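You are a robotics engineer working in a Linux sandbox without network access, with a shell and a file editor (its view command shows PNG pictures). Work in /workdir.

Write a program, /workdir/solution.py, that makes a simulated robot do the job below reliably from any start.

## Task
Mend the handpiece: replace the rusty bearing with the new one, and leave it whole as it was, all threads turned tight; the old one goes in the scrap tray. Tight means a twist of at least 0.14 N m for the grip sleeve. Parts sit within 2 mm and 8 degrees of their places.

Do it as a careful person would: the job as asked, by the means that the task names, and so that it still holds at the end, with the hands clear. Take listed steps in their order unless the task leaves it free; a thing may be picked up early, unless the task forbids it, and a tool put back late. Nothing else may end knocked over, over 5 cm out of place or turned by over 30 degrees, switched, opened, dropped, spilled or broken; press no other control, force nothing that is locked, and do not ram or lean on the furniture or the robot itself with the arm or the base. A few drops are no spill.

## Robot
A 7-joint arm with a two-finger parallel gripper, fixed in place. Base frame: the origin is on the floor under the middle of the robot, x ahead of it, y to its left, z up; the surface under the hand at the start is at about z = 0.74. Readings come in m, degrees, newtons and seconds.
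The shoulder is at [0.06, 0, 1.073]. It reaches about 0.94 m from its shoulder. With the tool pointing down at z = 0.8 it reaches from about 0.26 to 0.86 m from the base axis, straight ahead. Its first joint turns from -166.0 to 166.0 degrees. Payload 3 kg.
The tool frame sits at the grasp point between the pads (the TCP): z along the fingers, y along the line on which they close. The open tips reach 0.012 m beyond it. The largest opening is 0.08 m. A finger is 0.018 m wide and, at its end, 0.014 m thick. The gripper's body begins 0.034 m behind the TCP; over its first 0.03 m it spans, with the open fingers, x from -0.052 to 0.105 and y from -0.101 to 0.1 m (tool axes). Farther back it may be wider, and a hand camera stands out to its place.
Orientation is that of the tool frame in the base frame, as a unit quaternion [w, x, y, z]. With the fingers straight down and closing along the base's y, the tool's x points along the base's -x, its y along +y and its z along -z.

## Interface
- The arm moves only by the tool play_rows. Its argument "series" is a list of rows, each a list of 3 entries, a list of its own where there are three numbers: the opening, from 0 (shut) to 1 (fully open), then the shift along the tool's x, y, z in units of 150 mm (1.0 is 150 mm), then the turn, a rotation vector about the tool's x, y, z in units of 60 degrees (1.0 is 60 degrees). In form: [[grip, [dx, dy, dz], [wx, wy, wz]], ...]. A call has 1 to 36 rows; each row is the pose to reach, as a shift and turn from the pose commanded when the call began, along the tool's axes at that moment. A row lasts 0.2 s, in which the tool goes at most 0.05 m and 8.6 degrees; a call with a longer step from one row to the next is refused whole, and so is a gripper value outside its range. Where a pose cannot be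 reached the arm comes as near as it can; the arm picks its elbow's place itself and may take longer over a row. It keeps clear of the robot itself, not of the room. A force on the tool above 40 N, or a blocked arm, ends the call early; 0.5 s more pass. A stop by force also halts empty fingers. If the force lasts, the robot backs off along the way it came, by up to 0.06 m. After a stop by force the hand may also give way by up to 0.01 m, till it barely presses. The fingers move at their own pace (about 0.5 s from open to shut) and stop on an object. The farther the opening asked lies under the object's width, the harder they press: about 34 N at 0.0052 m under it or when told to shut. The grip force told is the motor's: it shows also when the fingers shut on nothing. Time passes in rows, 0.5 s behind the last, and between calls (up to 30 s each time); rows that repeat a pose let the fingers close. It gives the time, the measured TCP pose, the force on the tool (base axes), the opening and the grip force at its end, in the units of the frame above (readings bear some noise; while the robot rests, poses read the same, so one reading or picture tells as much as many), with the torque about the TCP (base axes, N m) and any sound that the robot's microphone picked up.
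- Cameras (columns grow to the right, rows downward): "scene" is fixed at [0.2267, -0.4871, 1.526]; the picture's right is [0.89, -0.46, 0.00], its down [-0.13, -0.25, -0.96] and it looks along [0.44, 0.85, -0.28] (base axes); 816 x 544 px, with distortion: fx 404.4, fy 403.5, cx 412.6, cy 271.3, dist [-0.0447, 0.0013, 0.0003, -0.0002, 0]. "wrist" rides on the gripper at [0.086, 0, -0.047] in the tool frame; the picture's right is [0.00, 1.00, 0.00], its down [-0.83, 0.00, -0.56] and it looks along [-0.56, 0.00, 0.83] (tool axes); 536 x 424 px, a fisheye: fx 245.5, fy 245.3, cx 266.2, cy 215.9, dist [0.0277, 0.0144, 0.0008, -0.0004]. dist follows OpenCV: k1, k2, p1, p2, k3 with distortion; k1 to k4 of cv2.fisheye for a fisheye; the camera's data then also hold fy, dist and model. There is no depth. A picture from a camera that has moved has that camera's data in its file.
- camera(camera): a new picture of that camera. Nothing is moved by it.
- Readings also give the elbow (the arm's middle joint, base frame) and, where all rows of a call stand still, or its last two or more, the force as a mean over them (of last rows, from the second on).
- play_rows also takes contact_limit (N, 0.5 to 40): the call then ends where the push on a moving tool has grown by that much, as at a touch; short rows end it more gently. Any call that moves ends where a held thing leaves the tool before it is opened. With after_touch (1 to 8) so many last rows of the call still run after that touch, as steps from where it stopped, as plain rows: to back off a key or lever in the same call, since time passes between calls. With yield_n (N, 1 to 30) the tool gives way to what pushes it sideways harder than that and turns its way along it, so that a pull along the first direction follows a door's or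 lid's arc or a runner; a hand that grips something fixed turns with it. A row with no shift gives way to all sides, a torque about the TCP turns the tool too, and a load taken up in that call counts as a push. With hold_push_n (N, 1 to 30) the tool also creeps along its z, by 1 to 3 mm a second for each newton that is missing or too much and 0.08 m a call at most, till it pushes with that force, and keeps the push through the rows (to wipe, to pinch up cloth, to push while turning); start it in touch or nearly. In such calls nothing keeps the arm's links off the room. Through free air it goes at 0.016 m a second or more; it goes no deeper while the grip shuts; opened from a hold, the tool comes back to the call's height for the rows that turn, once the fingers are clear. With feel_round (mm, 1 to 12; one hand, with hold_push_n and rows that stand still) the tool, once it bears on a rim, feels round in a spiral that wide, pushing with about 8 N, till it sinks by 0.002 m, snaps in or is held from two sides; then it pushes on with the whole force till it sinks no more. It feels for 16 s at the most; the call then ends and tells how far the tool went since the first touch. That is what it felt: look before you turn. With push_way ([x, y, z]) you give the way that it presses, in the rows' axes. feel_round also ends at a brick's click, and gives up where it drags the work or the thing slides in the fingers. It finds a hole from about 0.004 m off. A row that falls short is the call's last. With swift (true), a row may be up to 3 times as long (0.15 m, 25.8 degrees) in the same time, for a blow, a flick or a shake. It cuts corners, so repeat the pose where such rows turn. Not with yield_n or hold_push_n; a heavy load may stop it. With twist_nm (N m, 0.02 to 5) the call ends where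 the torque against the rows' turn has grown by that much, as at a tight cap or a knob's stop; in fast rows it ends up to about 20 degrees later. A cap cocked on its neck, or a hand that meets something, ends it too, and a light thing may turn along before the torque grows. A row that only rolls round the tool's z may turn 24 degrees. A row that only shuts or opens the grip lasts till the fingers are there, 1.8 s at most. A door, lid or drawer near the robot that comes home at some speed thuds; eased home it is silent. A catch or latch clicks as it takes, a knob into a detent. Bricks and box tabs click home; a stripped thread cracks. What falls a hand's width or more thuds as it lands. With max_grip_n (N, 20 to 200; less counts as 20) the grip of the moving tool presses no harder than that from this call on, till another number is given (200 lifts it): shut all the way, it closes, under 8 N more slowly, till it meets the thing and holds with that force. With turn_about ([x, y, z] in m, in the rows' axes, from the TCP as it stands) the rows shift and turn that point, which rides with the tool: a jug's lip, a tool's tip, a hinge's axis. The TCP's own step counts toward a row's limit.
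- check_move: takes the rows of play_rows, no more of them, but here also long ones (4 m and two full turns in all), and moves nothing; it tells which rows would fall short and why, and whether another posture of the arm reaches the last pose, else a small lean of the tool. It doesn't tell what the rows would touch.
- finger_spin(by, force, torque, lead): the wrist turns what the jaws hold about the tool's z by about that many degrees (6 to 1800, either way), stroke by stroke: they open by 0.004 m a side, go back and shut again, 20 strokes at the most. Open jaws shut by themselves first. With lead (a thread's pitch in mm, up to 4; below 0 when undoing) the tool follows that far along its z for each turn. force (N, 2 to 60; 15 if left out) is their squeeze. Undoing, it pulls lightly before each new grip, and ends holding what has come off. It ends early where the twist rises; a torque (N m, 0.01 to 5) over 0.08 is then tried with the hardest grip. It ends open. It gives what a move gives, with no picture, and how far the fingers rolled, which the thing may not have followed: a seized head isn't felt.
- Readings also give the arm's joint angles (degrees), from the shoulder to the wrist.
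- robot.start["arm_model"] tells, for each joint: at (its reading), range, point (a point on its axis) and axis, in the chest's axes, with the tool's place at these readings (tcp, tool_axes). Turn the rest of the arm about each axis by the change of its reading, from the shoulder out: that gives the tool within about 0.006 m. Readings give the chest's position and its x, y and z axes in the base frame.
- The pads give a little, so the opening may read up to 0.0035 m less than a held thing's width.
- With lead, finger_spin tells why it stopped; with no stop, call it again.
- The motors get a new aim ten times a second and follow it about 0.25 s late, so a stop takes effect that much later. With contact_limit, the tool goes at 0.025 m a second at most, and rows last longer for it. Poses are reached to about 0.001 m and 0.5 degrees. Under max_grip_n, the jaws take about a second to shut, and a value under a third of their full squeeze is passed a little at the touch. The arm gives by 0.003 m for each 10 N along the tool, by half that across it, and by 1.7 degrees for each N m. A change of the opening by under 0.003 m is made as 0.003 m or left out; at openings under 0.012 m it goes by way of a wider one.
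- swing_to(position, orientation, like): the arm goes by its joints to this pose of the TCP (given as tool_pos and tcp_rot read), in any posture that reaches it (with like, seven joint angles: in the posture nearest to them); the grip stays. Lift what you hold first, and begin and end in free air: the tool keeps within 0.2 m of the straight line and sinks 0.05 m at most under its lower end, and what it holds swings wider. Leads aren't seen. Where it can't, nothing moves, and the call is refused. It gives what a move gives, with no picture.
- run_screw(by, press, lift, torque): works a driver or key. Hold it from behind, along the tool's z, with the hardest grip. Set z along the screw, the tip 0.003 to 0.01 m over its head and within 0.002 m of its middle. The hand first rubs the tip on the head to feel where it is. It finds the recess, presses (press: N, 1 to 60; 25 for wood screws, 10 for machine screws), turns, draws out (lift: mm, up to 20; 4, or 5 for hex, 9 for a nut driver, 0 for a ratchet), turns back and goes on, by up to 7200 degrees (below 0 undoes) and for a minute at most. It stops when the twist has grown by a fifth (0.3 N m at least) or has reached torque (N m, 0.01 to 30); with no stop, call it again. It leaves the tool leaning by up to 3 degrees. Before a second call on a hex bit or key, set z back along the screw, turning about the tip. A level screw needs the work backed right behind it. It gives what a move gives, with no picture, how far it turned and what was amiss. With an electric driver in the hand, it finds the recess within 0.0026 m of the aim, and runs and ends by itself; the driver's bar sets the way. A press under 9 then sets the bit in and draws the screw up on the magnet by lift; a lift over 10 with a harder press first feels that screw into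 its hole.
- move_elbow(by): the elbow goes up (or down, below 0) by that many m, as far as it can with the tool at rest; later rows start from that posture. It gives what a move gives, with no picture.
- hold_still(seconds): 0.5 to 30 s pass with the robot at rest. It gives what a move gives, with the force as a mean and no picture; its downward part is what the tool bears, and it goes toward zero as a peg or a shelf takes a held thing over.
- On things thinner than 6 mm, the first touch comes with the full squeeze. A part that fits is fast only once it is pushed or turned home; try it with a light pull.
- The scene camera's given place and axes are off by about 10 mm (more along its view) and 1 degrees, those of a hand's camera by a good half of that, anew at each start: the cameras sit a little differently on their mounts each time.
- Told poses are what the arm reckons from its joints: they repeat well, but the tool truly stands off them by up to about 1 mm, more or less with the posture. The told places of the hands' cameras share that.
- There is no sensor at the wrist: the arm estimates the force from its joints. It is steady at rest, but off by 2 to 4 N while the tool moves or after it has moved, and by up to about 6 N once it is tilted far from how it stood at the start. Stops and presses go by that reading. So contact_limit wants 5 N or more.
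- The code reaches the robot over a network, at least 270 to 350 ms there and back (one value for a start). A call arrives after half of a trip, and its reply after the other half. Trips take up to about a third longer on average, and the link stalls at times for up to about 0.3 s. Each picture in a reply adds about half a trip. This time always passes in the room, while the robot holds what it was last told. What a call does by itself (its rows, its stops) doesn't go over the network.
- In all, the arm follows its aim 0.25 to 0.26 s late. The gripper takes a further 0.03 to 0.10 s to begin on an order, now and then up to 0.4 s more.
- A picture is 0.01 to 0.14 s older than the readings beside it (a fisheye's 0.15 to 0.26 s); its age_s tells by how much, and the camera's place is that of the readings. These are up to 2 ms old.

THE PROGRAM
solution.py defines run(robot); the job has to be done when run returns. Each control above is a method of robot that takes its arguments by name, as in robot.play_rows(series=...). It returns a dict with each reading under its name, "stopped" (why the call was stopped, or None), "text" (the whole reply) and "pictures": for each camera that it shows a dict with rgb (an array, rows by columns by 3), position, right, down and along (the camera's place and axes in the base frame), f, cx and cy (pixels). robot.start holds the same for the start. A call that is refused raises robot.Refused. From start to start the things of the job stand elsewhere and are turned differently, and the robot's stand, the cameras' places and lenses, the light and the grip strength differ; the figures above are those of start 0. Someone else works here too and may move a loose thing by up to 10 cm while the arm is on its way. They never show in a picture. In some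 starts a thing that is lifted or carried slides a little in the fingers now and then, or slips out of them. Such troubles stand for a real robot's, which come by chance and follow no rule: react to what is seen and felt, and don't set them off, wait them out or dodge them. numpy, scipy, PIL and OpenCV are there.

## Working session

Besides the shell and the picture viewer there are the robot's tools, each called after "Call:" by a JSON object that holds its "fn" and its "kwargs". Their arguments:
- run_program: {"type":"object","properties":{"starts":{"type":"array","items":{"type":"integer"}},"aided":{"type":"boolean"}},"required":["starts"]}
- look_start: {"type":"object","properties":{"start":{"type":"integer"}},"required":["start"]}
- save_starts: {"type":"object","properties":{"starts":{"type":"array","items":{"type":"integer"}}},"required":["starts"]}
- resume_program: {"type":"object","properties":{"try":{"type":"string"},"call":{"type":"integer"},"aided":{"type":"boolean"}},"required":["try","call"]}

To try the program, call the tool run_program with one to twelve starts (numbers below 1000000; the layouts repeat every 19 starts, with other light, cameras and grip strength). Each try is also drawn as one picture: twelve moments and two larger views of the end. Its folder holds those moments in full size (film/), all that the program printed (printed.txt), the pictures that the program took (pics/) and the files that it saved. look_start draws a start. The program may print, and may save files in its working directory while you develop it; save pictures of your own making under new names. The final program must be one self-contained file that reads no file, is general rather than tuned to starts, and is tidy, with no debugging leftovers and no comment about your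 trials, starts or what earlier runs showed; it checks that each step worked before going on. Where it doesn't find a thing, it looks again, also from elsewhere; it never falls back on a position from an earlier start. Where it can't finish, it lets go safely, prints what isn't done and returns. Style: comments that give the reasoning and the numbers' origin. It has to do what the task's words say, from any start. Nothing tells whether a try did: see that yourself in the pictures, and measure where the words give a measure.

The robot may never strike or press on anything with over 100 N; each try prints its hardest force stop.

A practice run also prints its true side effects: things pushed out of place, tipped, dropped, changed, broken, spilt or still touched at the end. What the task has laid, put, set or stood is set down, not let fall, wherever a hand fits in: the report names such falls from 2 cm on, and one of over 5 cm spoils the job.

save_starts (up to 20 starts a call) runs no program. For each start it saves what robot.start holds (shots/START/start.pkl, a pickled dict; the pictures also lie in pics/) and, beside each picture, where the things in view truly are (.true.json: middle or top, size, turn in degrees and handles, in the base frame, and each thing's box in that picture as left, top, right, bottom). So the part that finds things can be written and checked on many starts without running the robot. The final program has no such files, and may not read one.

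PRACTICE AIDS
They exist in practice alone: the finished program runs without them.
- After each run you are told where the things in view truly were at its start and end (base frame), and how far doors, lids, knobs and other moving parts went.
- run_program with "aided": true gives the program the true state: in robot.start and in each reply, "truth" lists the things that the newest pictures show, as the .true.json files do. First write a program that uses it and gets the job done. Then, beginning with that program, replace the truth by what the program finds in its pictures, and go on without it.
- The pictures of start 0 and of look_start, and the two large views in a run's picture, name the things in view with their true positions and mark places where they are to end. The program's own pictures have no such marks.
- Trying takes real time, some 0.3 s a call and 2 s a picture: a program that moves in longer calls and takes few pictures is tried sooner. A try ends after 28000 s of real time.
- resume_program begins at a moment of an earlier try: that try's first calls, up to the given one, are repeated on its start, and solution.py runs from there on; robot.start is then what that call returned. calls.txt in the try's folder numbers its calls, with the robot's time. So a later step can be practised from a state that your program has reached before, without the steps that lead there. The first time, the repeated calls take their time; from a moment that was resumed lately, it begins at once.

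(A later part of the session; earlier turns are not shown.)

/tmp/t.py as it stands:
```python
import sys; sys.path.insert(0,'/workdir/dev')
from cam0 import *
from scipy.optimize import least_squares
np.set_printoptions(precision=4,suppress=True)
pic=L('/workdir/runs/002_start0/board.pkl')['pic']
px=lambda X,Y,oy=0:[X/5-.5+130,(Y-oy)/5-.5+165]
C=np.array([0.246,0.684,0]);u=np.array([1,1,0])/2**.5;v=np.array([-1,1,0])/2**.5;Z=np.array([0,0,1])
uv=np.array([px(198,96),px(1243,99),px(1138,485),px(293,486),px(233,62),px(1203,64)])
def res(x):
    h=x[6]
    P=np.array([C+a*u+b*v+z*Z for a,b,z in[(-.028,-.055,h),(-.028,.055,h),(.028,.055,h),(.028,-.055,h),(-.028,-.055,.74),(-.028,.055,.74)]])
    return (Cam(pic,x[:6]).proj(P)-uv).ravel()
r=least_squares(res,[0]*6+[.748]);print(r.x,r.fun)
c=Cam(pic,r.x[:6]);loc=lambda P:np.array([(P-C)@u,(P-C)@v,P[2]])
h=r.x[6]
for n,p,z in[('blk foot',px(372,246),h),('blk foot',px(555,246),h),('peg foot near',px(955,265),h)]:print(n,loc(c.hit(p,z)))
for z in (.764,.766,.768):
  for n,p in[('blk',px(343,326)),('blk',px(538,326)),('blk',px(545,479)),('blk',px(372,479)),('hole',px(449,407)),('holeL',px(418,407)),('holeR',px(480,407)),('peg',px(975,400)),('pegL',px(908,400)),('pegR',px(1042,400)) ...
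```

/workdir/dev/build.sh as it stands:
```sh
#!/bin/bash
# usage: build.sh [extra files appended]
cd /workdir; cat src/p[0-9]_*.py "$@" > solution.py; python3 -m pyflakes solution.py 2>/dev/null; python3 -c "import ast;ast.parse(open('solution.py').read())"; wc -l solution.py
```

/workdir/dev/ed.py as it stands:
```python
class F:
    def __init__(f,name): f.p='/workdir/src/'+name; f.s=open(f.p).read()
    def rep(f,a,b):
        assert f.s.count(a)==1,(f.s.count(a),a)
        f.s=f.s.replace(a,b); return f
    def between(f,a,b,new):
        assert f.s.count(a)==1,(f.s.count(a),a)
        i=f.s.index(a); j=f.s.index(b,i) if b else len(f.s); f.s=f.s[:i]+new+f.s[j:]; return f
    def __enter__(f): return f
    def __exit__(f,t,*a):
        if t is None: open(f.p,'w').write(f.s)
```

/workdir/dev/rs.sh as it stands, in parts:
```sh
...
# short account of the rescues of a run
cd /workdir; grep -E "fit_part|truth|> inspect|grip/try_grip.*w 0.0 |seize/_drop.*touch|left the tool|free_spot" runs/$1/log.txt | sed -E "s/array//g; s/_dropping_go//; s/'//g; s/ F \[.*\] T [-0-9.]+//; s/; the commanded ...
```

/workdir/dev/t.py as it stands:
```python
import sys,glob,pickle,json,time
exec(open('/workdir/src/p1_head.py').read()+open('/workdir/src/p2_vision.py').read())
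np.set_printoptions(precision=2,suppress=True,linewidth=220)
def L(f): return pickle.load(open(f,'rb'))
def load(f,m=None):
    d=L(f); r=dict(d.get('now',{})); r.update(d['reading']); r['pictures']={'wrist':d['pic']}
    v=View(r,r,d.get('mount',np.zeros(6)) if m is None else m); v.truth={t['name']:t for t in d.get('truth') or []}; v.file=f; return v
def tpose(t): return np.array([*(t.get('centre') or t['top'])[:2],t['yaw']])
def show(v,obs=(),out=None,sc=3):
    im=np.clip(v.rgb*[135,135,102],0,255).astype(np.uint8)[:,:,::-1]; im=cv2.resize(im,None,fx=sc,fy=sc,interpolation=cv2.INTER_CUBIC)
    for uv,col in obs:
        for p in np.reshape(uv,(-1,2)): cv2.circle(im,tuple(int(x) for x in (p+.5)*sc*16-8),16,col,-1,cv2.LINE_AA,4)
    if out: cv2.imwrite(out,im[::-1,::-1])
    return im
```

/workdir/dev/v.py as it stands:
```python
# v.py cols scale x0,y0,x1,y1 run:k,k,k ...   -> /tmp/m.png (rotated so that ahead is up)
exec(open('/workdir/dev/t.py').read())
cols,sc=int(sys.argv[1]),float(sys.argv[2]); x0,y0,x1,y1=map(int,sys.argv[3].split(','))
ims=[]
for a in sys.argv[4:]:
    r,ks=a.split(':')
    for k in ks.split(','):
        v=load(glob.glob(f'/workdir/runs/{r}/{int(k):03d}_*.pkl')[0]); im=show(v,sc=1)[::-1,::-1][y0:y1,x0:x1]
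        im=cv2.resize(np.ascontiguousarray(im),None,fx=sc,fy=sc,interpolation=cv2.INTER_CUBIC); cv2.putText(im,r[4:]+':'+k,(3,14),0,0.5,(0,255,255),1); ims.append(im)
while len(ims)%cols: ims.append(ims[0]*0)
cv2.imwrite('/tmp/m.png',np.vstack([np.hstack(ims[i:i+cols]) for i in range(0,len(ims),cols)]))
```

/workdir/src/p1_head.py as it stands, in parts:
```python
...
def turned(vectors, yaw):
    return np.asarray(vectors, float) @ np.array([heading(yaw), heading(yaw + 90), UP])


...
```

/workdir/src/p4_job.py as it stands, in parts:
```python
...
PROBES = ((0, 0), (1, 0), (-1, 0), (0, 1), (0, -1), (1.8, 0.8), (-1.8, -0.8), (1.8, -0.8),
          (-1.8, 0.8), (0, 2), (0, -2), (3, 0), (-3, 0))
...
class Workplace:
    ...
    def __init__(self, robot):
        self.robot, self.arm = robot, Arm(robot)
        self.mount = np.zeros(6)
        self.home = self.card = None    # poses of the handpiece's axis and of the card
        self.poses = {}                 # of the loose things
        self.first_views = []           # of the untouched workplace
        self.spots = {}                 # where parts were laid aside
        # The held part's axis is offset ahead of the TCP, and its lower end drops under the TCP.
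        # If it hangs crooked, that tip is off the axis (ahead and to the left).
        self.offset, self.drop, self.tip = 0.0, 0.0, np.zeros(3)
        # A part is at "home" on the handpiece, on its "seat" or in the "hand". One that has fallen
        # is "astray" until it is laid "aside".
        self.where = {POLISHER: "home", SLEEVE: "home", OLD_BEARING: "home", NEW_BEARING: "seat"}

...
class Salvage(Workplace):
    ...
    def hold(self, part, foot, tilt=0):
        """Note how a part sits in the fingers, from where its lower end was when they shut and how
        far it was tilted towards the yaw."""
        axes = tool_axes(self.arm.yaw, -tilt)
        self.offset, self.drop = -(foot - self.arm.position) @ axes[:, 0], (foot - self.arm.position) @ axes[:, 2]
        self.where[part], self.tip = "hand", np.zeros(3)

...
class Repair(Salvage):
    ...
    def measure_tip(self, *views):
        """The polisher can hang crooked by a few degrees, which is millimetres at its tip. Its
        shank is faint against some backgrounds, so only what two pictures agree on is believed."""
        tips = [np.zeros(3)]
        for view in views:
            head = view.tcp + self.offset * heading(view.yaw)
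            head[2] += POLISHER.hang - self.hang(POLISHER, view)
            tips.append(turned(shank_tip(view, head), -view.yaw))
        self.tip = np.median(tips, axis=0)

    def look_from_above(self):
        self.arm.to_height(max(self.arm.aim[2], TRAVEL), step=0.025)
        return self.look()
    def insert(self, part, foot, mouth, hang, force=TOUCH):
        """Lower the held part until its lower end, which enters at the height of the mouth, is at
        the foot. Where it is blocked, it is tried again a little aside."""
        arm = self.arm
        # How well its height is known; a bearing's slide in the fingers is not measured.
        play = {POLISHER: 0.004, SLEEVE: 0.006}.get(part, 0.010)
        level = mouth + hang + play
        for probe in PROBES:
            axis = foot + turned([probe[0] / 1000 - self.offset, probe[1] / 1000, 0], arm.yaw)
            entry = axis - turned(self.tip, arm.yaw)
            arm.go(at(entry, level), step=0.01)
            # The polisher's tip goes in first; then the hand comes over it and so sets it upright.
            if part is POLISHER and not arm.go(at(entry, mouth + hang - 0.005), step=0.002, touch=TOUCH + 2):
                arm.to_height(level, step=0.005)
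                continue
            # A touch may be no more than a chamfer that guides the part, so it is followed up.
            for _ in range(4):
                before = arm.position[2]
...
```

Call:
{"fn": "run_program", "kwargs": {"starts": [300,301,302,303,304,305,306,307,308,309,310,311]}}

```text
start 300: the program ran to its end; ended at 412 s after 151 calls; force stops 0; side effects: none; picture: runs/035_start300/film.png
truly, at the start (base frame, m): new bearing middle [0.452, 0.451, 0.765], turned -30.0 degrees; grip sleeve middle [0.465, 0.536, 0.853], turned -45.0 degrees; rubber polisher middle [0.465, 0.536, 0.892], turned -45.0 degrees; scrap tray top [0.589, 0.556, 0.744], turned -57.0 degrees
truly, at the end (base frame, m): grip sleeve middle [0.465, 0.536, 0.853], turned -146.0 degrees; rubber polisher middle [0.465, 0.536, 0.892], turned 45.0 degrees; rusty bearing middle [0.588, 0.557, 0.747], turned -45.0 degrees; scrap tray top [0.589, 0.556, 0.744], turned -57.0 degrees; bearing holder middle [0.473, 0.44, 0.753], turned -30.0 degrees; scrap tray middle [0.589, 0.556, 0.751], turned -57.0 degrees; parts board middle [0.352, 0.649, 0.754], turned -45.0 degrees; leaflet middle [0.749, 0.723, 0.873], turned -39.0 degrees
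The handpiece is mended.

start 301: the program ran to its end; ended at 439 s after 164 calls; force stops 0; side effects: none; picture: runs/035_start301/film.png
truly, at the start (base frame, m): new bearing middle [0.53, 0.475, 0.765], turned -38.0 degrees; grip sleeve middle [0.501, 0.571, 0.853], turned -45.0 degrees; rubber polisher middle [0.501, 0.571, 0.892], turned -45.0 degrees; scrap tray top [0.631, 0.532, 0.744], turned -55.0 degrees
truly, at the end (base frame, m): grip sleeve middle [0.501, 0.571, 0.853], turned 136.0 degrees; rubber polisher middle [0.501, 0.571, 0.892], turned -45.0 degrees; rusty bearing middle [0.632, 0.531, 0.747], turned -65.0 degrees; scrap tray top [0.631, 0.532, 0.744], turned -55.0 degrees; bearing holder middle [0.55, 0.46, 0.753], turned -39.0 degrees; scrap tray middle [0.631, 0.532, 0.751], turned -55.0 degrees; parts board middle [0.387, 0.685, 0.754], turned -45.0 degrees; leaflet middle [0.663, 0.802, 0.873], turned -42.0 degrees
The handpiece is mended.

start 302: the program ran to its end; ended at 420 s after 153 calls; force stops 0; side effects: none; picture: runs/035_start302/film.png
truly, at the start (base frame, m): new bearing middle [0.457, 0.591, 0.765], turned -40.0 degrees; grip sleeve middle [0.395, 0.536, 0.853], turned -45.0 degrees; rubber polisher middle [0.395, 0.536, 0.892], turned -45.0 degrees; scrap tray top [0.602, 0.443, 0.744], turned -63.0 degrees
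truly, at the end (base frame, m): grip sleeve middle [0.395, 0.536, 0.853], turned 149.0 degrees; rubber polisher middle [0.395, 0.536, 0.892], turned -45.0 degrees; rusty bearing middle [0.602, 0.444, 0.747], turned -65.0 degrees; scrap tray top [0.602, 0.443, 0.744], turned -63.0 degrees; bearing holder middle [0.476, 0.576, 0.753], turned -40.0 degrees; parts board middle [0.281, 0.649, 0.754], turned -45.0 degrees; scrap tray middle [0.602, 0.443, 0.751], turned -63.0 degrees; leaflet middle [0.645, 0.747, 0.873], turned -37.0 degrees
The handpiece is mended.

start 303: the program ran to its end; ended at 441 s after 159 calls; force stops 0; side effects: none; picture: runs/035_start303/film.png
truly, at the start (base frame, m): new bearing middle [0.464, 0.506, 0.765], turned -17.0 degrees; grip sleeve middle [0.43, 0.642, 0.853], turned -45.0 degrees; rubber polisher middle [0.43, 0.642, 0.892], turned -45.0 degrees; scrap tray top [0.542, 0.63, 0.744], turned -81.0 degrees
truly, at the end (base frame, m): grip sleeve middle [0.43, 0.642, 0.853], turned 0.0 degrees; rubber polisher middle [0.43, 0.642, 0.892], turned -125.0 degrees; rusty bearing middle [0.546, 0.631, 0.747], turned 95.0 degrees; scrap tray top [0.542, 0.63, 0.744], turned -81.0 degrees; scrap tray middle [0.542, 0.63, 0.751], turned -81.0 degrees; bearing holder middle [0.487, 0.499, 0.753], turned -17.0 degrees; parts board middle [0.317, 0.755, 0.754], turned -45.0 degrees; leaflet middle [0.686, 0.813, 0.873], turned -34.0 degrees
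The handpiece is mended.

start 304: the program ran to its end; ended at 419 s after 156 calls; force stops 0; side effects: none; picture: runs/035_start304/film.png
truly, at the start (base frame, m): new bearing middle [0.417, 0.454, 0.765], turned -42.0 degrees; grip sleeve middle [0.359, 0.571, 0.853], turned -45.0 degrees; rubber polisher middle [0.359, 0.571, 0.892], turned -45.0 degrees; scrap tray top [0.52, 0.527, 0.744], turned -49.0 degrees
truly, at the end (base frame, m): grip sleeve middle [0.359, 0.571, 0.853], turned 134.0 degrees; rubber polisher middle [0.36, 0.572, 0.892], turned -45.0 degrees; rusty bearing middle [0.52, 0.526, 0.747], turned -45.0 degrees; scrap tray top [0.52, 0.527, 0.744], turned -49.0 degrees; leaflet middle [0.539, 0.733, 0.873], turned -45.0 degrees; bearing holder middle [0.435, 0.438, 0.753], turned -42.0 degrees; parts board middle [0.246, 0.684, 0.754], turned -45.0 degrees; scrap tray middle [0.52, 0.527, 0.751], turned -49.0 degrees
The handpiece is mended.

start 305: the program ran to its end; ended at 417 s after 151 calls; force stops 0; side effects: none; picture: runs/035_start305/film.png
truly, at the start (base frame, m): new bearing middle [0.541, 0.376, 0.765], turned -38.0 degrees; grip sleeve middle [0.43, 0.501, 0.853], turned -45.0 degrees; rubber polisher middle [0.43, 0.501, 0.892], turned -45.0 degrees; scrap tray top [0.634, 0.432, 0.744], turned -43.0 degrees
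truly, at the end (base frame, m): grip sleeve middle [0.43, 0.501, 0.853], turned 144.0 degrees; rubber polisher middle [0.43, 0.501, 0.892], turned -45.0 degrees; rusty bearing middle [0.634, 0.432, 0.747], turned -25.0 degrees; scrap tray top [0.634, 0.432, 0.744], turned -43.0 degrees; parts board middle [0.317, 0.614, 0.754], turned -45.0 degrees; leaflet middle [0.602, 0.688, 0.873], turned -44.0 degrees; bearing holder middle [0.56, 0.362, 0.753], turned -38.0 degrees; scrap tray middle [0.634, 0.432, 0.751], turned -43.0 degrees
The handpiece is mended.

start 306: the program ran to its end; ended at 425 s after 153 calls; force stops 0; side effects: none; picture: runs/035_start306/film.png
truly, at the start (base frame, m): new bearing middle [0.76, -0.107, 0.765], turned -85.0 degrees; grip sleeve middle [0.808, 0.05, 0.853], turned -90.0 degrees; rubber polisher middle [0.808, 0.05, 0.892], turned -90.0 degrees; scrap tray top [0.91, -0.041, 0.744], turned -94.0 degrees
truly, at the end (base frame, m): grip sleeve middle [0.808, 0.05, 0.853], turned 91.0 degrees; rubber polisher middle [0.808, 0.05, 0.892], turned -90.0 degrees; rusty bearing middle [0.903, -0.042, 0.747], turned 79.0 degrees; scrap tray top [0.91, -0.041, 0.744], turned -94.0 degrees; scrap tray middle [0.91, -0.041, 0.751], turned -94.0 degrees; parts board middle [0.807, 0.21, 0.754], turned -90.0 degrees; bearing holder middle [0.762, -0.131, 0.753], turned -85.0 degrees; leaflet middle [1.114, -0.007, 0.873], turned -83.0 degrees
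The handpiece is mended.

start 307: the program ran to its end; ended at 459 s after 175 calls; force stops 0; side effects: none; picture: runs/035_start307/film.png
truly, at the start (base frame, m): new bearing middle [0.468, 0.454, 0.765], turned -19.0 degrees; grip sleeve middle [0.395, 0.607, 0.853], turned -45.0 degrees; rubber polisher middle [0.395, 0.607, 0.892], turned -45.0 degrees; scrap tray top [0.591, 0.547, 0.744], turned -55.0 degrees
truly, at the end (base frame, m): grip sleeve middle [0.395, 0.607, 0.853], turned 137.0 degrees; rubber polisher middle [0.394, 0.607, 0.892], turned -45.0 degrees; rusty bearing middle [0.591, 0.548, 0.747], turned 5.0 degrees; scrap tray top [0.591, 0.547, 0.744], turned -55.0 degrees; leaflet middle [0.437, 0.81, 0.873], turned -41.0 degrees; parts board middle [0.282, 0.72, 0.754], turned -45.0 degrees; bearing holder middle [0.491, 0.446, 0.753], turned -19.0 degrees; scrap tray middle [0.591, 0.547, 0.751], turned -55.0 degrees
The handpiece is mended.

start 308: the program ran to its end; ended at 448 s after 164 calls; force stops 0; side effects: none; picture: runs/035_start308/film.png
truly, at the start (base frame, m): new bearing middle [0.485, 0.548, 0.765], turned -40.0 degrees; grip sleeve middle [0.395, 0.677, 0.853], turned -45.0 degrees; rubber polisher middle [0.395, 0.677, 0.892], turned -45.0 degrees; scrap tray top [0.543, 0.665, 0.744], turned 32.0 degrees
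truly, at the end (base frame, m): grip sleeve middle [0.395, 0.677, 0.853], turned -3.0 degrees; rubber polisher middle [0.394, 0.678, 0.892], turned -45.0 degrees; rusty bearing middle [0.536, 0.658, 0.747], turned -6.0 degrees; scrap tray top [0.543, 0.665, 0.744], turned 32.0 degrees; scrap tray middle [0.543, 0.665, 0.751], turned 32.0 degrees; parts board middle [0.282, 0.791, 0.754], turned -45.0 degrees; bearing holder middle [0.504, 0.532, 0.753], turned -40.0 degrees; leaflet middle [0.655, 0.866, 0.873], turned -43.0 degrees
The handpiece is mended.

start 309: the program ran to its end; ended at 555 s after 233 calls; force stops 0; side effects: none; picture: runs/035_start309/film.png
truly, at the start (base frame, m): new bearing middle [0.513, 0.483, 0.765], turned -31.0 degrees; grip sleeve middle [0.359, 0.571, 0.853], turned -45.0 degrees; rubber polisher middle [0.359, 0.571, 0.892], turned -45.0 degrees; scrap tray top [0.381, 0.4, 0.744], turned -146.0 degrees; scrap tray middle [0.381, 0.4, 0.751], turned -146.0 degrees; bearing holder middle [0.534, 0.471, 0.753], turned -31.0 degrees
truly, at the end (base frame, m): grip sleeve middle [0.359, 0.571, 0.853], turned 134.0 degrees; rubber polisher middle [0.359, 0.572, 0.892], turned -124.0 degrees; rusty bearing middle [0.38, 0.4, 0.747], turned 35.0 degrees; scrap tray top [0.381, 0.4, 0.744], turned -146.0 degrees; leaflet middle [0.409, 0.786, 0.873], turned -48.0 degrees; parts board middle [0.245, 0.685, 0.754], turned -45.0 degrees; scrap tray middle [0.381, 0.4, 0.751], turned -146.0 degrees; bearing holder middle [0.534, 0.471, 0.753], turned -31.0 degrees
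polisher: it would not go into its place
The handpiece is mended.

start 310: the program ran to its end; ended at 413 s after 151 calls; force stops 0; side effects: none; picture: runs/035_start310/film.png
truly, at the start (base frame, m): grip sleeve middle [0.501, 0.571, 0.853], turned -45.0 degrees; rubber polisher middle [0.501, 0.571, 0.892], turned -45.0 degrees; scrap tray top [0.406, 0.474, 0.744], turned -129.0 degrees
truly, at the end (base frame, m): grip sleeve middle [0.501, 0.571, 0.853], turned 134.0 degrees; rubber polisher middle [0.501, 0.571, 0.892], turned 35.0 degrees; rusty bearing middle [0.407, 0.474, 0.747], turned -135.0 degrees; scrap tray top [0.406, 0.474, 0.744], turned -129.0 degrees; scrap tray middle [0.406, 0.474, 0.751], turned -129.0 degrees; parts board middle [0.388, 0.684, 0.754], turned -45.0 degrees; bearing holder middle [0.666, 0.484, 0.753], turned -44.0 degrees; leaflet middle [0.767, 0.755, 0.873], turned -57.0 degrees
The handpiece is mended.

start 311: the program ran to its end; ended at 416 s after 152 calls; force stops 0; side effects: none; picture: runs/035_start311/film.png
truly, at the start (base frame, m): new bearing middle [0.51, -0.037, 0.765], turned -62.0 degrees; grip sleeve middle [0.608, 0.0, 0.853], turned -90.0 degrees; rubber polisher middle [0.608, 0.0, 0.892], turned -90.0 degrees; scrap tray top [0.635, -0.171, 0.744], turned -87.0 degrees
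truly, at the end (base frame, m): grip sleeve middle [0.608, 0.0, 0.853], turned 92.0 degrees; rubber polisher middle [0.608, 0.0, 0.892], turned -90.0 degrees; rusty bearing middle [0.635, -0.17, 0.747], turned -90.0 degrees; scrap tray top [0.635, -0.171, 0.744], turned -87.0 degrees; bearing holder middle [0.521, -0.059, 0.753], turned -62.0 degrees; parts board middle [0.608, 0.16, 0.754], turned -90.0 degrees; scrap tray middle [0.635, -0.171, 0.751], turned -87.0 degrees; leaflet middle [0.857, -0.085, 0.873], turned -87.0 degrees
The handpiece is mended.
```

```bash
cd /workdir; grep -nE "shank_tip|head_sag|insert|stance polisher|pic " runs/035_start309/log.txt | awk -F: '$1<150' | sed -E 's/; the commanded.*//; s/bring\///' | cut -c1-150 | head -90
```

```text
2:   pic 000_survey-calibrate 
4:   pic 001_survey-calibrate 
6:   pic 002_survey-calibrate 
8:   pic 003_survey-calibrate 
10:   pic 004_survey-calibrate 
12:   pic 005_survey-calibrate 
20:     > stance polisher [0.3583 0.5714 0.9052] [ 0.   44.81  0.  ]
22:   pic 006_bring-take-take_off 
23:     > head_sag [] 0.00039999999999990044
29:   pic 007_bring-park-look_from_above 
30:     > stance polisher [0.2651 0.6646 0.7812] [0.4  4.81 0.  ]
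32:   pic 008_bring-park-approach 
35:   pic 009_bring-park-approach 
36:     > head_sag [] 0.00039999999999990044
37:     > shank_tip [] [-0.0029 -0.0029  0.    ]
38:     > head_sag [] 0.00039999999999990044
39:     > shank_tip [] [-0.004  -0.0009 -0.    ]
40:     > head_sag [] 0.00039999999999990044
41:  45.0 park/insert play [0.2698, 0.6653, 0.8014] y5 l0 F [-1.5, 0.7, 0.4] T -0.06 w 0.0184 34.9 J3 -1   
42:  47.1 park/insert play [0.2697, 0.6654, 0.7978] y5 l0 F [-1.9, 0.4, 0.7] T 0.06 w 0.0184 34.8 J3 -1 8 row 6: touch
43:  48.4 park/insert play [0.2698, 0.6657, 0.8011] y5 l0 F [-1.1, 0.5, 0.1] T -0.07 w 0.0184 35.3 J3 -1   
44:  49.6 park/insert play [0.2707, 0.6661, 0.8012] y5 l0 F [-0.5, 0.4, -0.3] T -0.06 w 0.0184 35.3 J3 -1   
45:  51.7 park/insert play [0.2709, 0.6662, 0.7976] y5 l0 F [0.0, 0.9, 0.0] T -0.13 w 0.0184 35.5 J3 -1 8 row 6: touch
46:  52.9 park/insert play [0.271, 0.6662, 0.8011] y5 l0 F [-0.6, 0.6, -1.0] T -0.09 w 0.0184 34.9 J3 -1   
47:  54.1 park/insert play [0.2684, 0.6664, 0.8012] y5 l0 F [-0.4, 0.5, -0.4] T -0.04 w 0.0184 35.6 J3 -1   
48:  56.2 park/insert play [0.2684, 0.6662, 0.7975] y5 l0 F [-0.6, 0.1, 0.9] T -0.14 w 0.0184 35.2 J3 -1 8 row 6: touch
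49:  57.5 park/insert play [0.2685, 0.6662, 0.8014] y5 l0 F [-1.0, 0.6, -0.2] T -0.15 w 0.0184 35.2 J3 -1   
50:  58.8 park/insert play [0.2696, 0.6667, 0.8013] y5 l0 F [-1.2, 0.6, -0.1] T -0.11 w 0.0184 34.8 J3 -1   
51:  60.8 park/insert play [0.2695, 0.6671, 0.7976] y5 l0 F [-1.3, 1.0, 0.9] T 0.0 w 0.0184 34.8 J3 -1 8 row 6: touch
52:  62.0 park/insert play [0.2698, 0.6668, 0.8015] y5 l0 F [-0.6, 1.3, 0.3] T -0.06 w 0.0184 35.4 J3 -1   
53:  63.3 park/insert play [0.2702, 0.6654, 0.8013] y5 l0 F [-1.2, 1.5, -0.1] T -0.02 w 0.0184 34.8 J3 -1   
54:  65.3 park/insert play [0.27, 0.6654, 0.7975] y5 l0 F [-1.5, -0.3, 0.2] T 0.08 w 0.0184 34.7 J3 -0 8 row 6: touch
55:  66.5 park/insert play [0.27, 0.6655, 0.8016] y5 l0 F [-1.0, 0.2, 0.1] T -0.03 w 0.0184 35.0 J3 -0   
56:  67.8 park/insert play [0.2713, 0.667, 0.8013] y5 l0 F [-1.2, -0.2, 0.3] T -0.01 w 0.0184 34.8 J3 -0   
57:  69.8 park/insert play [0.2716, 0.6676, 0.7978] y5 l0 F [0.3, 1.4, 1.2] T 0.03 w 0.0184 34.9 J3 -0 8 row 6: touch
58:  71.1 park/insert play [0.2715, 0.6674, 0.8013] y5 l0 F [-1.5, 1.2, 1.3] T -0.01 w 0.0184 35.1 J3 -0   
59:  72.4 park/insert play [0.2683, 0.6658, 0.8012] y5 l0 F [-0.7, 0.7, 0.1] T -0.01 w 0.0184 35.2 J3 -0   
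60:  74.5 park/insert play [0.2671, 0.6654, 0.7972] y5 l0 F [-1.1, -0.1, 1.2] T -0.09 w 0.0184 35.3 J3 -0 8 row 6: touch
61:  75.8 park/insert play [0.2674, 0.6652, 0.8013] y5 l0 F [-0.6, 0.4, -0.1] T -0.06 w 0.0184 35.5 J3 -0   
62:  77.0 park/insert play [0.2703, 0.6656, 0.8009] y5 l0 F [-0.8, -0.1, -0.1] T 0.01 w 0.0184 35.1 J3 -0   
63:  79.1 park/insert play [0.2712, 0.6659, 0.7974] y5 l0 F [-0.5, -0.3, 0.8] T -0.06 w 0.0184 35.1 J3 -0 8 row 6: touch
64:  80.4 park/insert play [0.2713, 0.666, 0.8016] y5 l0 F [0.4, 0.8, -0.5] T -0.01 w 0.0184 34.8 J3 -0   
65:  81.7 park/insert play [0.2682, 0.6672, 0.8013] y5 l0 F [0.2, 0.2, 0.2] T -0.04 w 0.0184 34.8 J3 -0   
66:  83.8 park/insert play [0.2681, 0.6676, 0.7975] y5 l0 F [-0.9, 0.8, 0.6] T 0.09 w 0.0184 34.9 J3 -0 8 row 6: touch
67:  85.1 park/insert play [0.2681, 0.6673, 0.8011] y5 l0 F [-1.7, 0.5, 0.3] T 0.1 w 0.0184 35.0 J3 -0   
68:  86.3 park/insert play [0.2695, 0.6691, 0.801] y5 l0 F [-1.3, -0.3, 0.0] T 0.06 w 0.0184 35.1 J3 -0   
69:  88.4 park/insert play [0.27, 0.6684, 0.7973] y5 l0 F [-0.7, -0.2, 0.2] T 0.1 w 0.0184 35.2 J3 -0 8 row 6: touch
70:  89.6 park/insert play [0.2701, 0.6683, 0.8015] y5 l0 F [-0.6, -0.9, 0.0] T -0.02 w 0.0184 34.8 J3 -0   
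71:  90.8 park/insert play [0.2705, 0.6642, 0.8017] y5 l0 F [-1.0, -0.6, -0.3] T 0.05 w 0.0184 34.8 J3 -0   
72:  92.9 park/insert play [0.2704, 0.6648, 0.7976] y5 l0 F [-0.7, -0.9, 0.3] T 0.11 w 0.0184 35.3 J3 -0 8 row 6: touch
73:  94.1 park/insert play [0.2705, 0.6643, 0.8014] y5 l0 F [-0.7, 0.3, -0.7] T 0.14 w 0.0184 35.2 J3 -0   
74:  95.4 park/insert play [0.2728, 0.6663, 0.8009] y5 l0 F [-1.2, 0.6, 0.2] T 0.04 w 0.0184 34.9 J3 -0   
75:  97.3 park/insert play [0.2727, 0.6665, 0.7973] y5 l0 F [-0.7, -0.3, 0.7] T -0.01 w 0.0184 35.4 J3 -0 8 row 6: touch
76:  98.6 park/insert play [0.2725, 0.6663, 0.8017] y5 l0 F [-1.2, -0.4, 0.2] T 0.0 w 0.0184 34.9 J3 -0   
77:  99.9 park/insert play [0.2667, 0.6662, 0.8019] y5 l0 F [0.0, -0.4, 0.9] T 0.08 w 0.0184 35.3 J3 -0   
78: 102.0 park/insert play [0.2667, 0.6663, 0.7967] y5 l0 F [-0.4, 0.5, 1.5] T 0.04 w 0.0184 34.7 J3 -0 8 row 6: touch
79: 103.2 park/insert play [0.267, 0.6662, 0.8011] y5 l0 F [-0.6, -0.2, -0.4] T 0.01 w 0.0184 34.6 J3 -0   
80: 104.4 park/insert play [0.267, 0.6662, 0.8011] y5 l0 F [-0.8, 0.0, -0.7] T 0.01 w 0.0184 34.6 J3 -0   
82:   pic 010_bring-park-look_from_above 
83:     > stance polisher [0.265  0.665  0.7812] [0.4  4.81 0.  ]
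85:   pic 011_bring-park-approach 
87:   pic 012_bring-park-approach 
88:     > head_sag [] 0.00039999999999990044
89:     > shank_tip [] [-0.0047 -0.0008  0.    ]
90:     > head_sag [] 0.0009999999999998968
91:     > shank_tip [] [-0.0049 -0.0006  0.    ]
92:     > head_sag [] 0.00019999999999990165
93: 113.3 park/insert play [0.2696, 0.6663, 0.8012] y5 l0 F [0.7, -0.6, 0.1] T -0.02 w 0.0184 35.2 J3 1   
94: 115.3 park/insert play [0.2696, 0.6661, 0.7974] y5 l0 F [0.1, -0.7, 1.1] T -0.08 w 0.0184 35.0 J3 1 8 row 6: touch
95: 116.6 park/insert play [0.2695, 0.6661, 0.801] y5 l0 F [-1.1, 0.1, -0.4] T -0.05 w 0.0184 35.5 J3 1   
96: 117.9 park/insert play [0.2705, 0.6667, 0.801] y5 l0 F [-1.0, -0.4, -1.1] T -0.03 w 0.0184 34.9 J3 1   
97: 119.8 park/insert play [0.2712, 0.6662, 0.7975] y5 l0 F [-1.2, -0.2, 0.7] T 0.06 w 0.0184 34.9 J3 1 8 row 6: touch
98: 121.2 park/insert play [0.2711, 0.6664, 0.8009] y5 l0 F [-0.7, 0.6, 0.6] T 0.01 w 0.0184 35.2 J3 1   
99: 122.4 park/insert play [0.2691, 0.6659, 0.8016] y5 l0 F [-0.3, 0.7, 0.6] T 0.08 w 0.0184 34.7 J3 1   
100: 124.4 park/insert play [0.269, 0.666, 0.7975] y5 l0 F [-1.0, -0.1, 1.6] T 0.17 w 0.0184 34.7 J3 1 8 row 6: touch
101: 125.7 park/insert play [0.2689, 0.6658, 0.8011] y5 l0 F [-1.4, 1.0, 0.2] T 0.05 w 0.0184 35.2 J3 1   
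102: 126.9 park/insert play [0.2695, 0.6672, 0.801] y5 l0 F [-1.1, 1.3, 0.2] T 0.0 w 0.0184 35.2 J3 1   
103: 128.9 park/insert play [0.2696, 0.6674, 0.7972] y5 l0 F [-1.1, 0.6, 1.0] T 0.06 w 0.0184 35.0 J3 1 8 row 6: touch
104: 130.2 park/insert play [0.2696, 0.6671, 0.8014] y5 l0 F [-1.3, 1.5, -0.4] T -0.05 w 0.0184 34.8 J3 1   
105: 131.5 park/insert play [0.2705, 0.6654, 0.8016] y5 l0 F [-1.8, 1.4, 0.0] T -0.03 w 0.0184 35.1 J3 1   
106: 133.5 park/insert play [0.2695, 0.6652, 0.7973] y5 l0 F [-2.1, 1.3, 0.8] T 0.12 w 0.0184 35.0 J3 1 8 row 6: touch
107: 134.9 park/insert play [0.2696, 0.665, 0.8012] y5 l0 F [-1.2, 1.7, 1.4] T 0.08 w 0.0184 35.2 J3 1   
108: 136.1 park/insert play [0.271, 0.6668, 0.801] y5 l0 F [-1.4, 0.5, 0.4] T 0.15 w 0.0184 35.2 J3 1   
109: 138.1 park/insert play [0.271, 0.6667, 0.7972] y5 l0 F [-1.4, -0.2, 0.9] T 0.19 w 0.0184 35.7 J3 1 8 row 6: touch
110: 139.4 park/insert play [0.2711, 0.6666, 0.8011] y5 l0 F [0.0, 0.7, 0.4] T 0.13 w 0.0184 35.1 J3 1   
111: 140.6 park/insert play [0.2674, 0.6649, 0.8014] y5 l0 F [-0.9, 0.6, 0.5] T 0.12 w 0.0184 35.2 J3 1   
112: 143.2 park/insert play [0.267, 0.6655, 0.7962] y5 l0 F [-1.5, 0.2, 1.5] T 0.08 w 0.0184 35.3 J3 1 8 row 6: touch
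113: 144.6 park/insert play [0.267, 0.6655, 0.802] y5 l0 F [-1.8, 0.2, 0.3] T 0.12 w 0.0184 35.0 J3 1   
114: 145.9 park/insert play [0.2714, 0.6654, 0.8008] y5 l0 F [-1.7, 0.2, 0.3] T 0.11 w 0.0184 35.2 J3 1   
115: 147.9 park/insert play [0.2712, 0.6658, 0.7974] y5 l0 F [-1.7, -3.3, 6.1] T 0.15 w 0.0184 35.3 J3 1 8 row 6: touch
```

```bash
cd /workdir; sed -n '23,28p;116,150p' runs/035_start309/log.txt | sed -E 's/; the commanded.*//; s/bring\///' | cut -c1-130; grep -h shank_tip runs/035_*/log.txt | sed 's/.*\[\] //' | paste - - - - | cut -c1-140;  python3 dev/v.py 5 2.5 150,0,270,170 035_start309:7,8,9,10,11
```

```text
     > head_sag [] 0.00039999999999990044
  31.1 take/take_off play [0.3585, 0.5711, 0.92] y45 l0 F [-0.1, 0.1, 0.5] T -0.03 w 0.0338 0.0 J3 4   
  32.8 take/take_off/close_on play [0.3584, 0.5711, 0.9054] y45 l0 F [-1.2, -0.1, 2.1] T 0.05 w 0.0338 0.0 J3 4 8  
  34.2 close_on/grip/try_grip play [0.3584, 0.5718, 0.9058] y45 l0 F [0.6, -0.5, 3.5] T 0.06 w 0.0184 35.1 J3 4   
  36.3 take/take_off play [0.3582, 0.5716, 0.9248] y45 l0 F [-0.2, 0.1, 0.2] T -0.02 w 0.0184 34.6 J3 4   ['heard: pop']
  37.5 park/look_from_above play [0.3582, 0.5712, 0.9398] y45 l0 F [-0.5, 0.4, -0.2] T -0.09 w 0.0184 34.8 J3 4   
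 149.2 park/insert play [0.2712, 0.6654, 0.8013] y5 l0 F [-1.8, 0.1, 0.8] T 0.11 w 0.0184 35.3 J3 1   
 150.4 park/insert play [0.2676, 0.6673, 0.8012] y5 l0 F [-1.2, 0.1, 1.0] T -0.05 w 0.0184 34.9 J3 1   
 152.4 park/insert play [0.2678, 0.6673, 0.7972] y5 l0 F [-0.9, 0.6, 1.2] T -0.07 w 0.0184 35.0 J3 1 8 row 6: touch
 153.6 park/insert play [0.2676, 0.6672, 0.801] y5 l0 F [-1.5, 1.2, -0.1] T -0.01 w 0.0184 35.2 J3 1   
 154.9 park/insert play [0.2696, 0.6681, 0.8012] y5 l0 F [-0.8, 0.9, -0.2] T 0.03 w 0.0184 35.0 J3 1   
 156.9 park/insert play [0.2697, 0.6684, 0.7973] y5 l0 F [-0.9, 0.1, 1.0] T 0.15 w 0.0184 35.6 J3 1 8 row 6: touch
 158.2 park/insert play [0.2697, 0.6683, 0.8005] y5 l0 F [-1.5, 0.8, 0.2] T 0.13 w 0.0184 34.3 J3 1   
 159.4 park/insert play [0.2704, 0.6643, 0.8015] y5 l0 F [-0.1, 0.5, 0.1] T -0.01 w 0.0184 35.1 J3 1   
 161.4 park/insert play [0.2702, 0.6644, 0.7972] y5 l0 F [-1.2, -0.6, 1.9] T 0.07 w 0.0184 35.1 J3 1 8 row 5: touch
 162.6 park/insert play [0.2704, 0.6642, 0.8017] y5 l0 F [-1.3, 0.3, 0.7] T 0.04 w 0.0184 35.0 J3 1   
 163.8 park/insert play [0.2728, 0.6664, 0.8009] y5 l0 F [-1.1, -0.2, 0.2] T 0.01 w 0.0184 35.3 J3 1   
 165.9 park/insert play [0.2728, 0.6665, 0.7972] y5 l0 F [-1.1, -1.1, -0.4] T -0.08 w 0.0184 35.0 J3 1 8 row 6: touch
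 167.2 park/insert play [0.273, 0.6667, 0.801] y5 l0 F [-1.1, -0.1, -0.7] T 0.09 w 0.0184 35.5 J3 1   
 168.4 park/insert play [0.2665, 0.6656, 0.8012] y5 l0 F [-0.2, 0.1, -0.8] T -0.01 w 0.0184 35.0 J3 1   
 170.5 park/insert play [0.2672, 0.6662, 0.7923] y5 l0 F [-1.0, 0.3, 0.2] T 0.05 w 0.0184 34.6 J3 1 8  
 172.5 park/insert play [0.2638, 0.6658, 0.7813] y5 l0 F [-0.9, -0.5, 1.7] T 0.09 w 0.0184 34.6 J3 1 6 row 6: touch
 173.9 park/release play [0.2639, 0.6658, 0.7812] y5 l0 F [-0.7, 0.2, 0.5] T 0.09 w 0.0343 0.0 J3 1   
 176.0 park play [0.2637, 0.6659, 0.8455] y5 l0 F [-1.5, 0.0, 0.6] T -0.03 w 0.0343 0.0 J3 1   
   pic 013_bring-park 
     > is_seated ['polisher'] True
     > shared_lean ['grip sleeve'] 0
     > stance grip sleeve [0.3583 0.5714 0.8595] [ 0.   44.81  0.  ]
 179.9 take_off/over_home/travel play [0.2644, 0.6653, 0.9399] y5 l0 F [-0.9, -0.7, 0.5] T 0.18 w 0.0343 0.1 J3 2   
 182.0 take_off/over_home/travel play [0.3586, 0.5717, 0.9396] y45 l0 F [-1.5, 0.8, -0.3] T 0.03 w 0.0424 0.0 J3 7   
   pic 014_bring-take-take_off 
 184.2 take/take_off/unscrew play [0.3583, 0.5716, 0.8854] y45 l0 F [-2.5, 0.9, 0.4] T 0.06 w 0.0424 0.1 J3 6   
 186.5 take/take_off/unscrew play [0.3587, 0.5716, 0.8564] y45 l0 F [-0.7, 1.0, 1.5] T 0.0 w 0.0424 0.1 J3 6 8  
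 256.5 take_off/unscrew/spin fing [0.3589, 0.5715, 0.8594] y-86 l0 F [-0.9, 0.5, 0.3] T 0.12 w 0.0408 0.0 J3 51   ['fingers rolled
 257.8 take/take_off/unscrew play [0.3589, 0.5715, 0.8594] y-86 l0 F [-0.6, 0.5, 0.3] T 0.11 w 0.0408 0.0 J3 51 8  
 275.1 take_off/unscrew/spin fing [0.3587, 0.5721, 0.8641] y-76 l1 F [-1.1, 0.0, -0.5] T -0.01 w 0.0259 35.1 J3 53  it has come of
 276.4 take_off/unscrew/try_grip play [0.3586, 0.572, 0.864] y-76 l1 F [-1.1, 0.2, -0.5] T 0.02 w 0.0259 34.7 J3 53   
 278.3 take/take_off/unscrew play [0.3586, 0.5721, 0.8729] y-76 l1 F [-1.2, 1.2, -1.0] T 0.01 w 0.0259 35.5 J3 54 8  
 280.7 take/take_off play [0.3586, 0.5717, 0.926] y-76 l1 F [-0.2, 0.2, -0.3] T -0.12 w 0.0259 34.9 J3 58   
 282.0 park/look_from_above play [0.3585, 0.5708, 0.9405] y-76 l1 F [-0.4, 0.9, -0.2] T 0.12 w 0.0259 34.5 J3 59   
   pic 015_bring-park-look_from_above 
[-0.0004  0.0002  0.    ]	[-0.0004  0.0001  0.    ]	[ 0.0001  0.0004 -0.    ]	[-0.0009  0.0008 -0.    ]
[-0.0006 -0.0004  0.    ]	[-0.0004  0.001  -0.    ]	[-0.0006  0.0009 -0.    ]	[-0.0006 -0.0001  0.    ]
[ 0.0001 -0.0005  0.    ]	[ 0.001  -0.0004  0.    ]	[-0.0008 -0.0002 -0.    ]	[-0.0009  0.0005 -0.    ]
[ 0.0004 -0.0005  0.    ]	[ 0.0003 -0.0002  0.    ]	[-0.0002 -0.0003 -0.    ]	[-0.0001 -0.0001  0.    ]
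[0.0001 0.0006 0.    ]	[0.     0.0003 0.    ]	[-0.0002 -0.0003 -0.    ]	[-0.0008  0.0004 -0.    ]
[ 0.0002 -0.0004 -0.    ]	[ 0.0001 -0.0002  0.    ]	[-0.0001 -0.0002  0.    ]	[-0.0004  0.0002  0.    ]
[-0.0001 -0.0004  0.    ]	[ 0.0005 -0.0001 -0.    ]	[ 0.      0.0011 -0.    ]	[ 0.0031  0.0006 -0.    ]
[-0.0005  0.0004 -0.    ]	[ 0.0001  0.0004 -0.    ]	[-0.0002  0.0001 -0.    ]	[-0.0009  0.0005 -0.    ]
[-0.0002  0.0012  0.    ]	[-0.0004  0.0001  0.    ]	[ 0.0004 -0.0003  0.    ]	[0.0005 0.0008 0.    ]
[-0.0029 -0.0029  0.    ]	[-0.004  -0.0009 -0.    ]	[-0.0047 -0.0008  0.    ]	[-0.0049 -0.0006  0.    ]
[-0.0007 -0.0006 -0.    ]	[-0.0009 -0.0001  0.    ]	[-0.0001 -0.0001  0.    ]	[-0.0006  0.0002  0.    ]
[-0.0002  0.0008 -0.    ]	[-0.0005  0.0004 -0.    ]	[0.0001 0.0004 0.    ]	[0.0002 0.0002 0.    ]
[-0.0002  0.0007 -0.    ]	[-0.0001  0.0008 -0.    ]		
```

View /tmp/m.png

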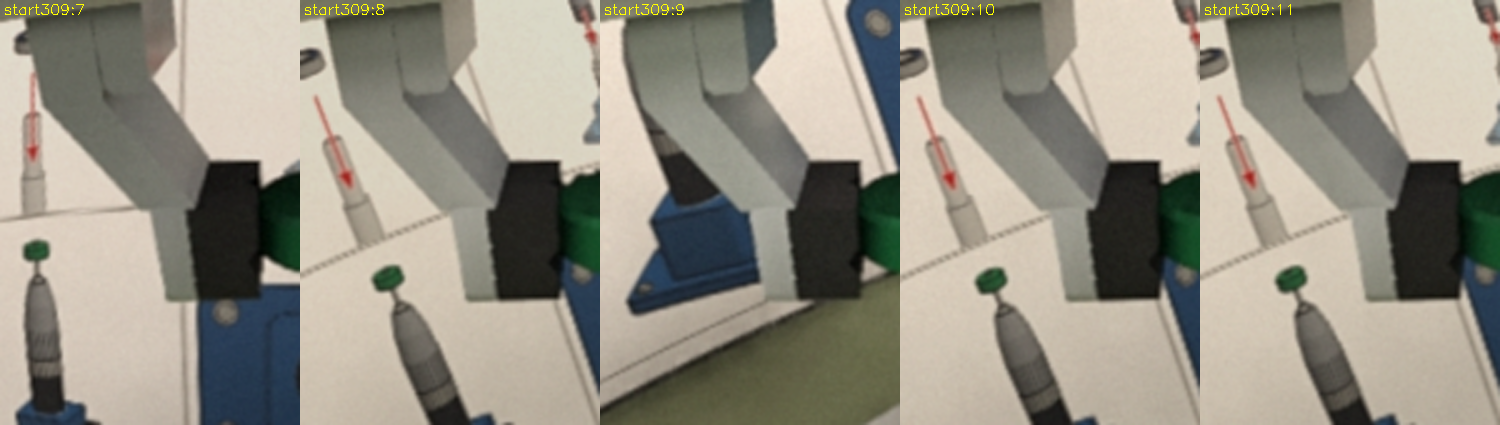

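```bash
cd /workdir; python3 dev/v.py 6 3 235,55,315,175 035_start309:7,8,9,10,11,12
```

```text
(no output)
```

View /tmp/m.png

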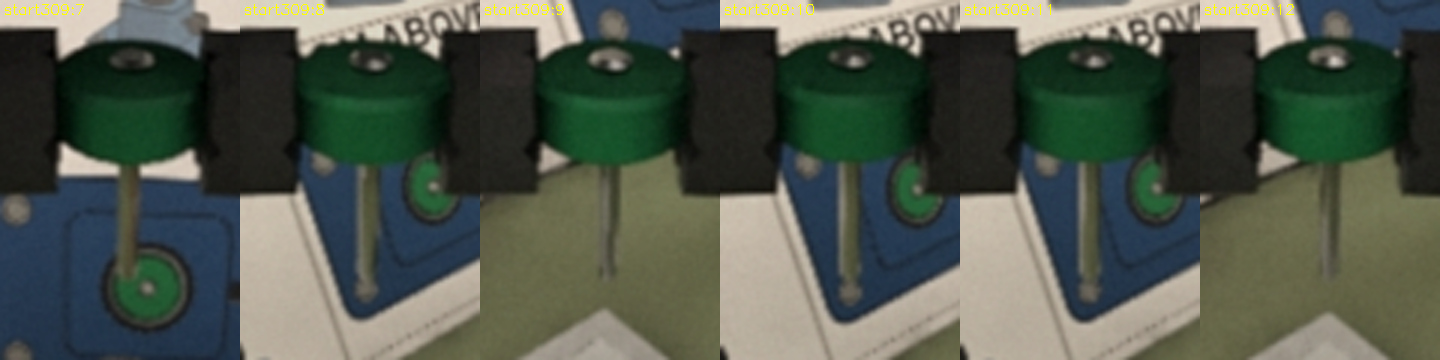

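```bash
cd /workdir; grep -n "self.tip" src/*.py; cat > /tmp/e.py <<'EOF'
import sys; sys.path.insert(0,'/workdir/dev')
from ed import F
with F('p4_job.py') as f:
    f.rep('''        # If it hangs crooked, that tip is off the axis (ahead and to the left).
        self.offset, self.drop, self.tip = 0.0, 0.0, np.zeros(3)
''','''        # If it hangs crooked, that tip is off the axis (ahead and to the left); the tips are guesses.
        self.offset, self.drop, self.tips = 0.0, 0.0, [np.zeros(3)]
''')
    f.rep('''self.where[part], self.tip = "hand", np.zeros(3)''','''self.where[part], self.tips = "hand", [np.zeros(3)]''')
    f.rep('''        self.tip = np.median(tips, axis=0)
''','''        tip = np.median(tips, axis=0)
        # A drawing on the card behind it can mislead both, so plumb remains the second guess.
        self.tips = [tip, np.zeros(3)] if np.linalg.norm(tip) > 0.0012 else [tip]
''')
    f.rep('''        for probe in PROBES:
''','''        for probe, tip in product(PROBES, self.tips):
''')
    f.rep("entry = axis - turned(self.tip, arm.yaw)","entry = axis - turned(tip, arm.yaw)")
EOF
python3 /tmp/e.py; dev/build.sh dev/debug.py; for d in runs/035_*; do echo "$d $(grep -c 'insert' $d/log.txt) $(grep -c 'spin' $d/log.txt) $(grep collar_gap $d/log.txt | awk '{printf "%s ", $NF}') $(grep 'J3' $d/log.txt | sed -E 's/.*J3 (-?[0-9]+).*/\1/' | sort -n | sed -n '1p;$p' | tr '\n' ' ')"; done
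```

```text
src/p4_job.py:34:        self.offset, self.drop, self.tip = 0.0, 0.0, np.zeros(3)
src/p4_job.py:313:        self.where[part], self.tip = "hand", np.zeros(3)
src/p4_job.py:610:        self.tip = np.median(tips, axis=0)
src/p4_job.py:625:            entry = axis - turned(self.tip, arm.yaw)
1540 solution.py
runs/035_start300 12 4 0.0  -20 56 
runs/035_start301 25 4 0.0  -8 49 
runs/035_start302 12 4 0.0  -29 60 
runs/035_start303 12 4 0.0  -4 47 
runs/035_start304 12 4 0.0  -20 58 
runs/035_start305 12 4 0.0  -20 61 
runs/035_start306 12 4 0.0  -26 32 
runs/035_start307 36 4 0.0  -19 52 
runs/035_start308 18 4 0.0  -4 45 
runs/035_start309 88 4 0.0  -18 59 
runs/035_start310 12 4 0.0  -22 46 
runs/035_start311 13 4 0.0  -18 74 
```

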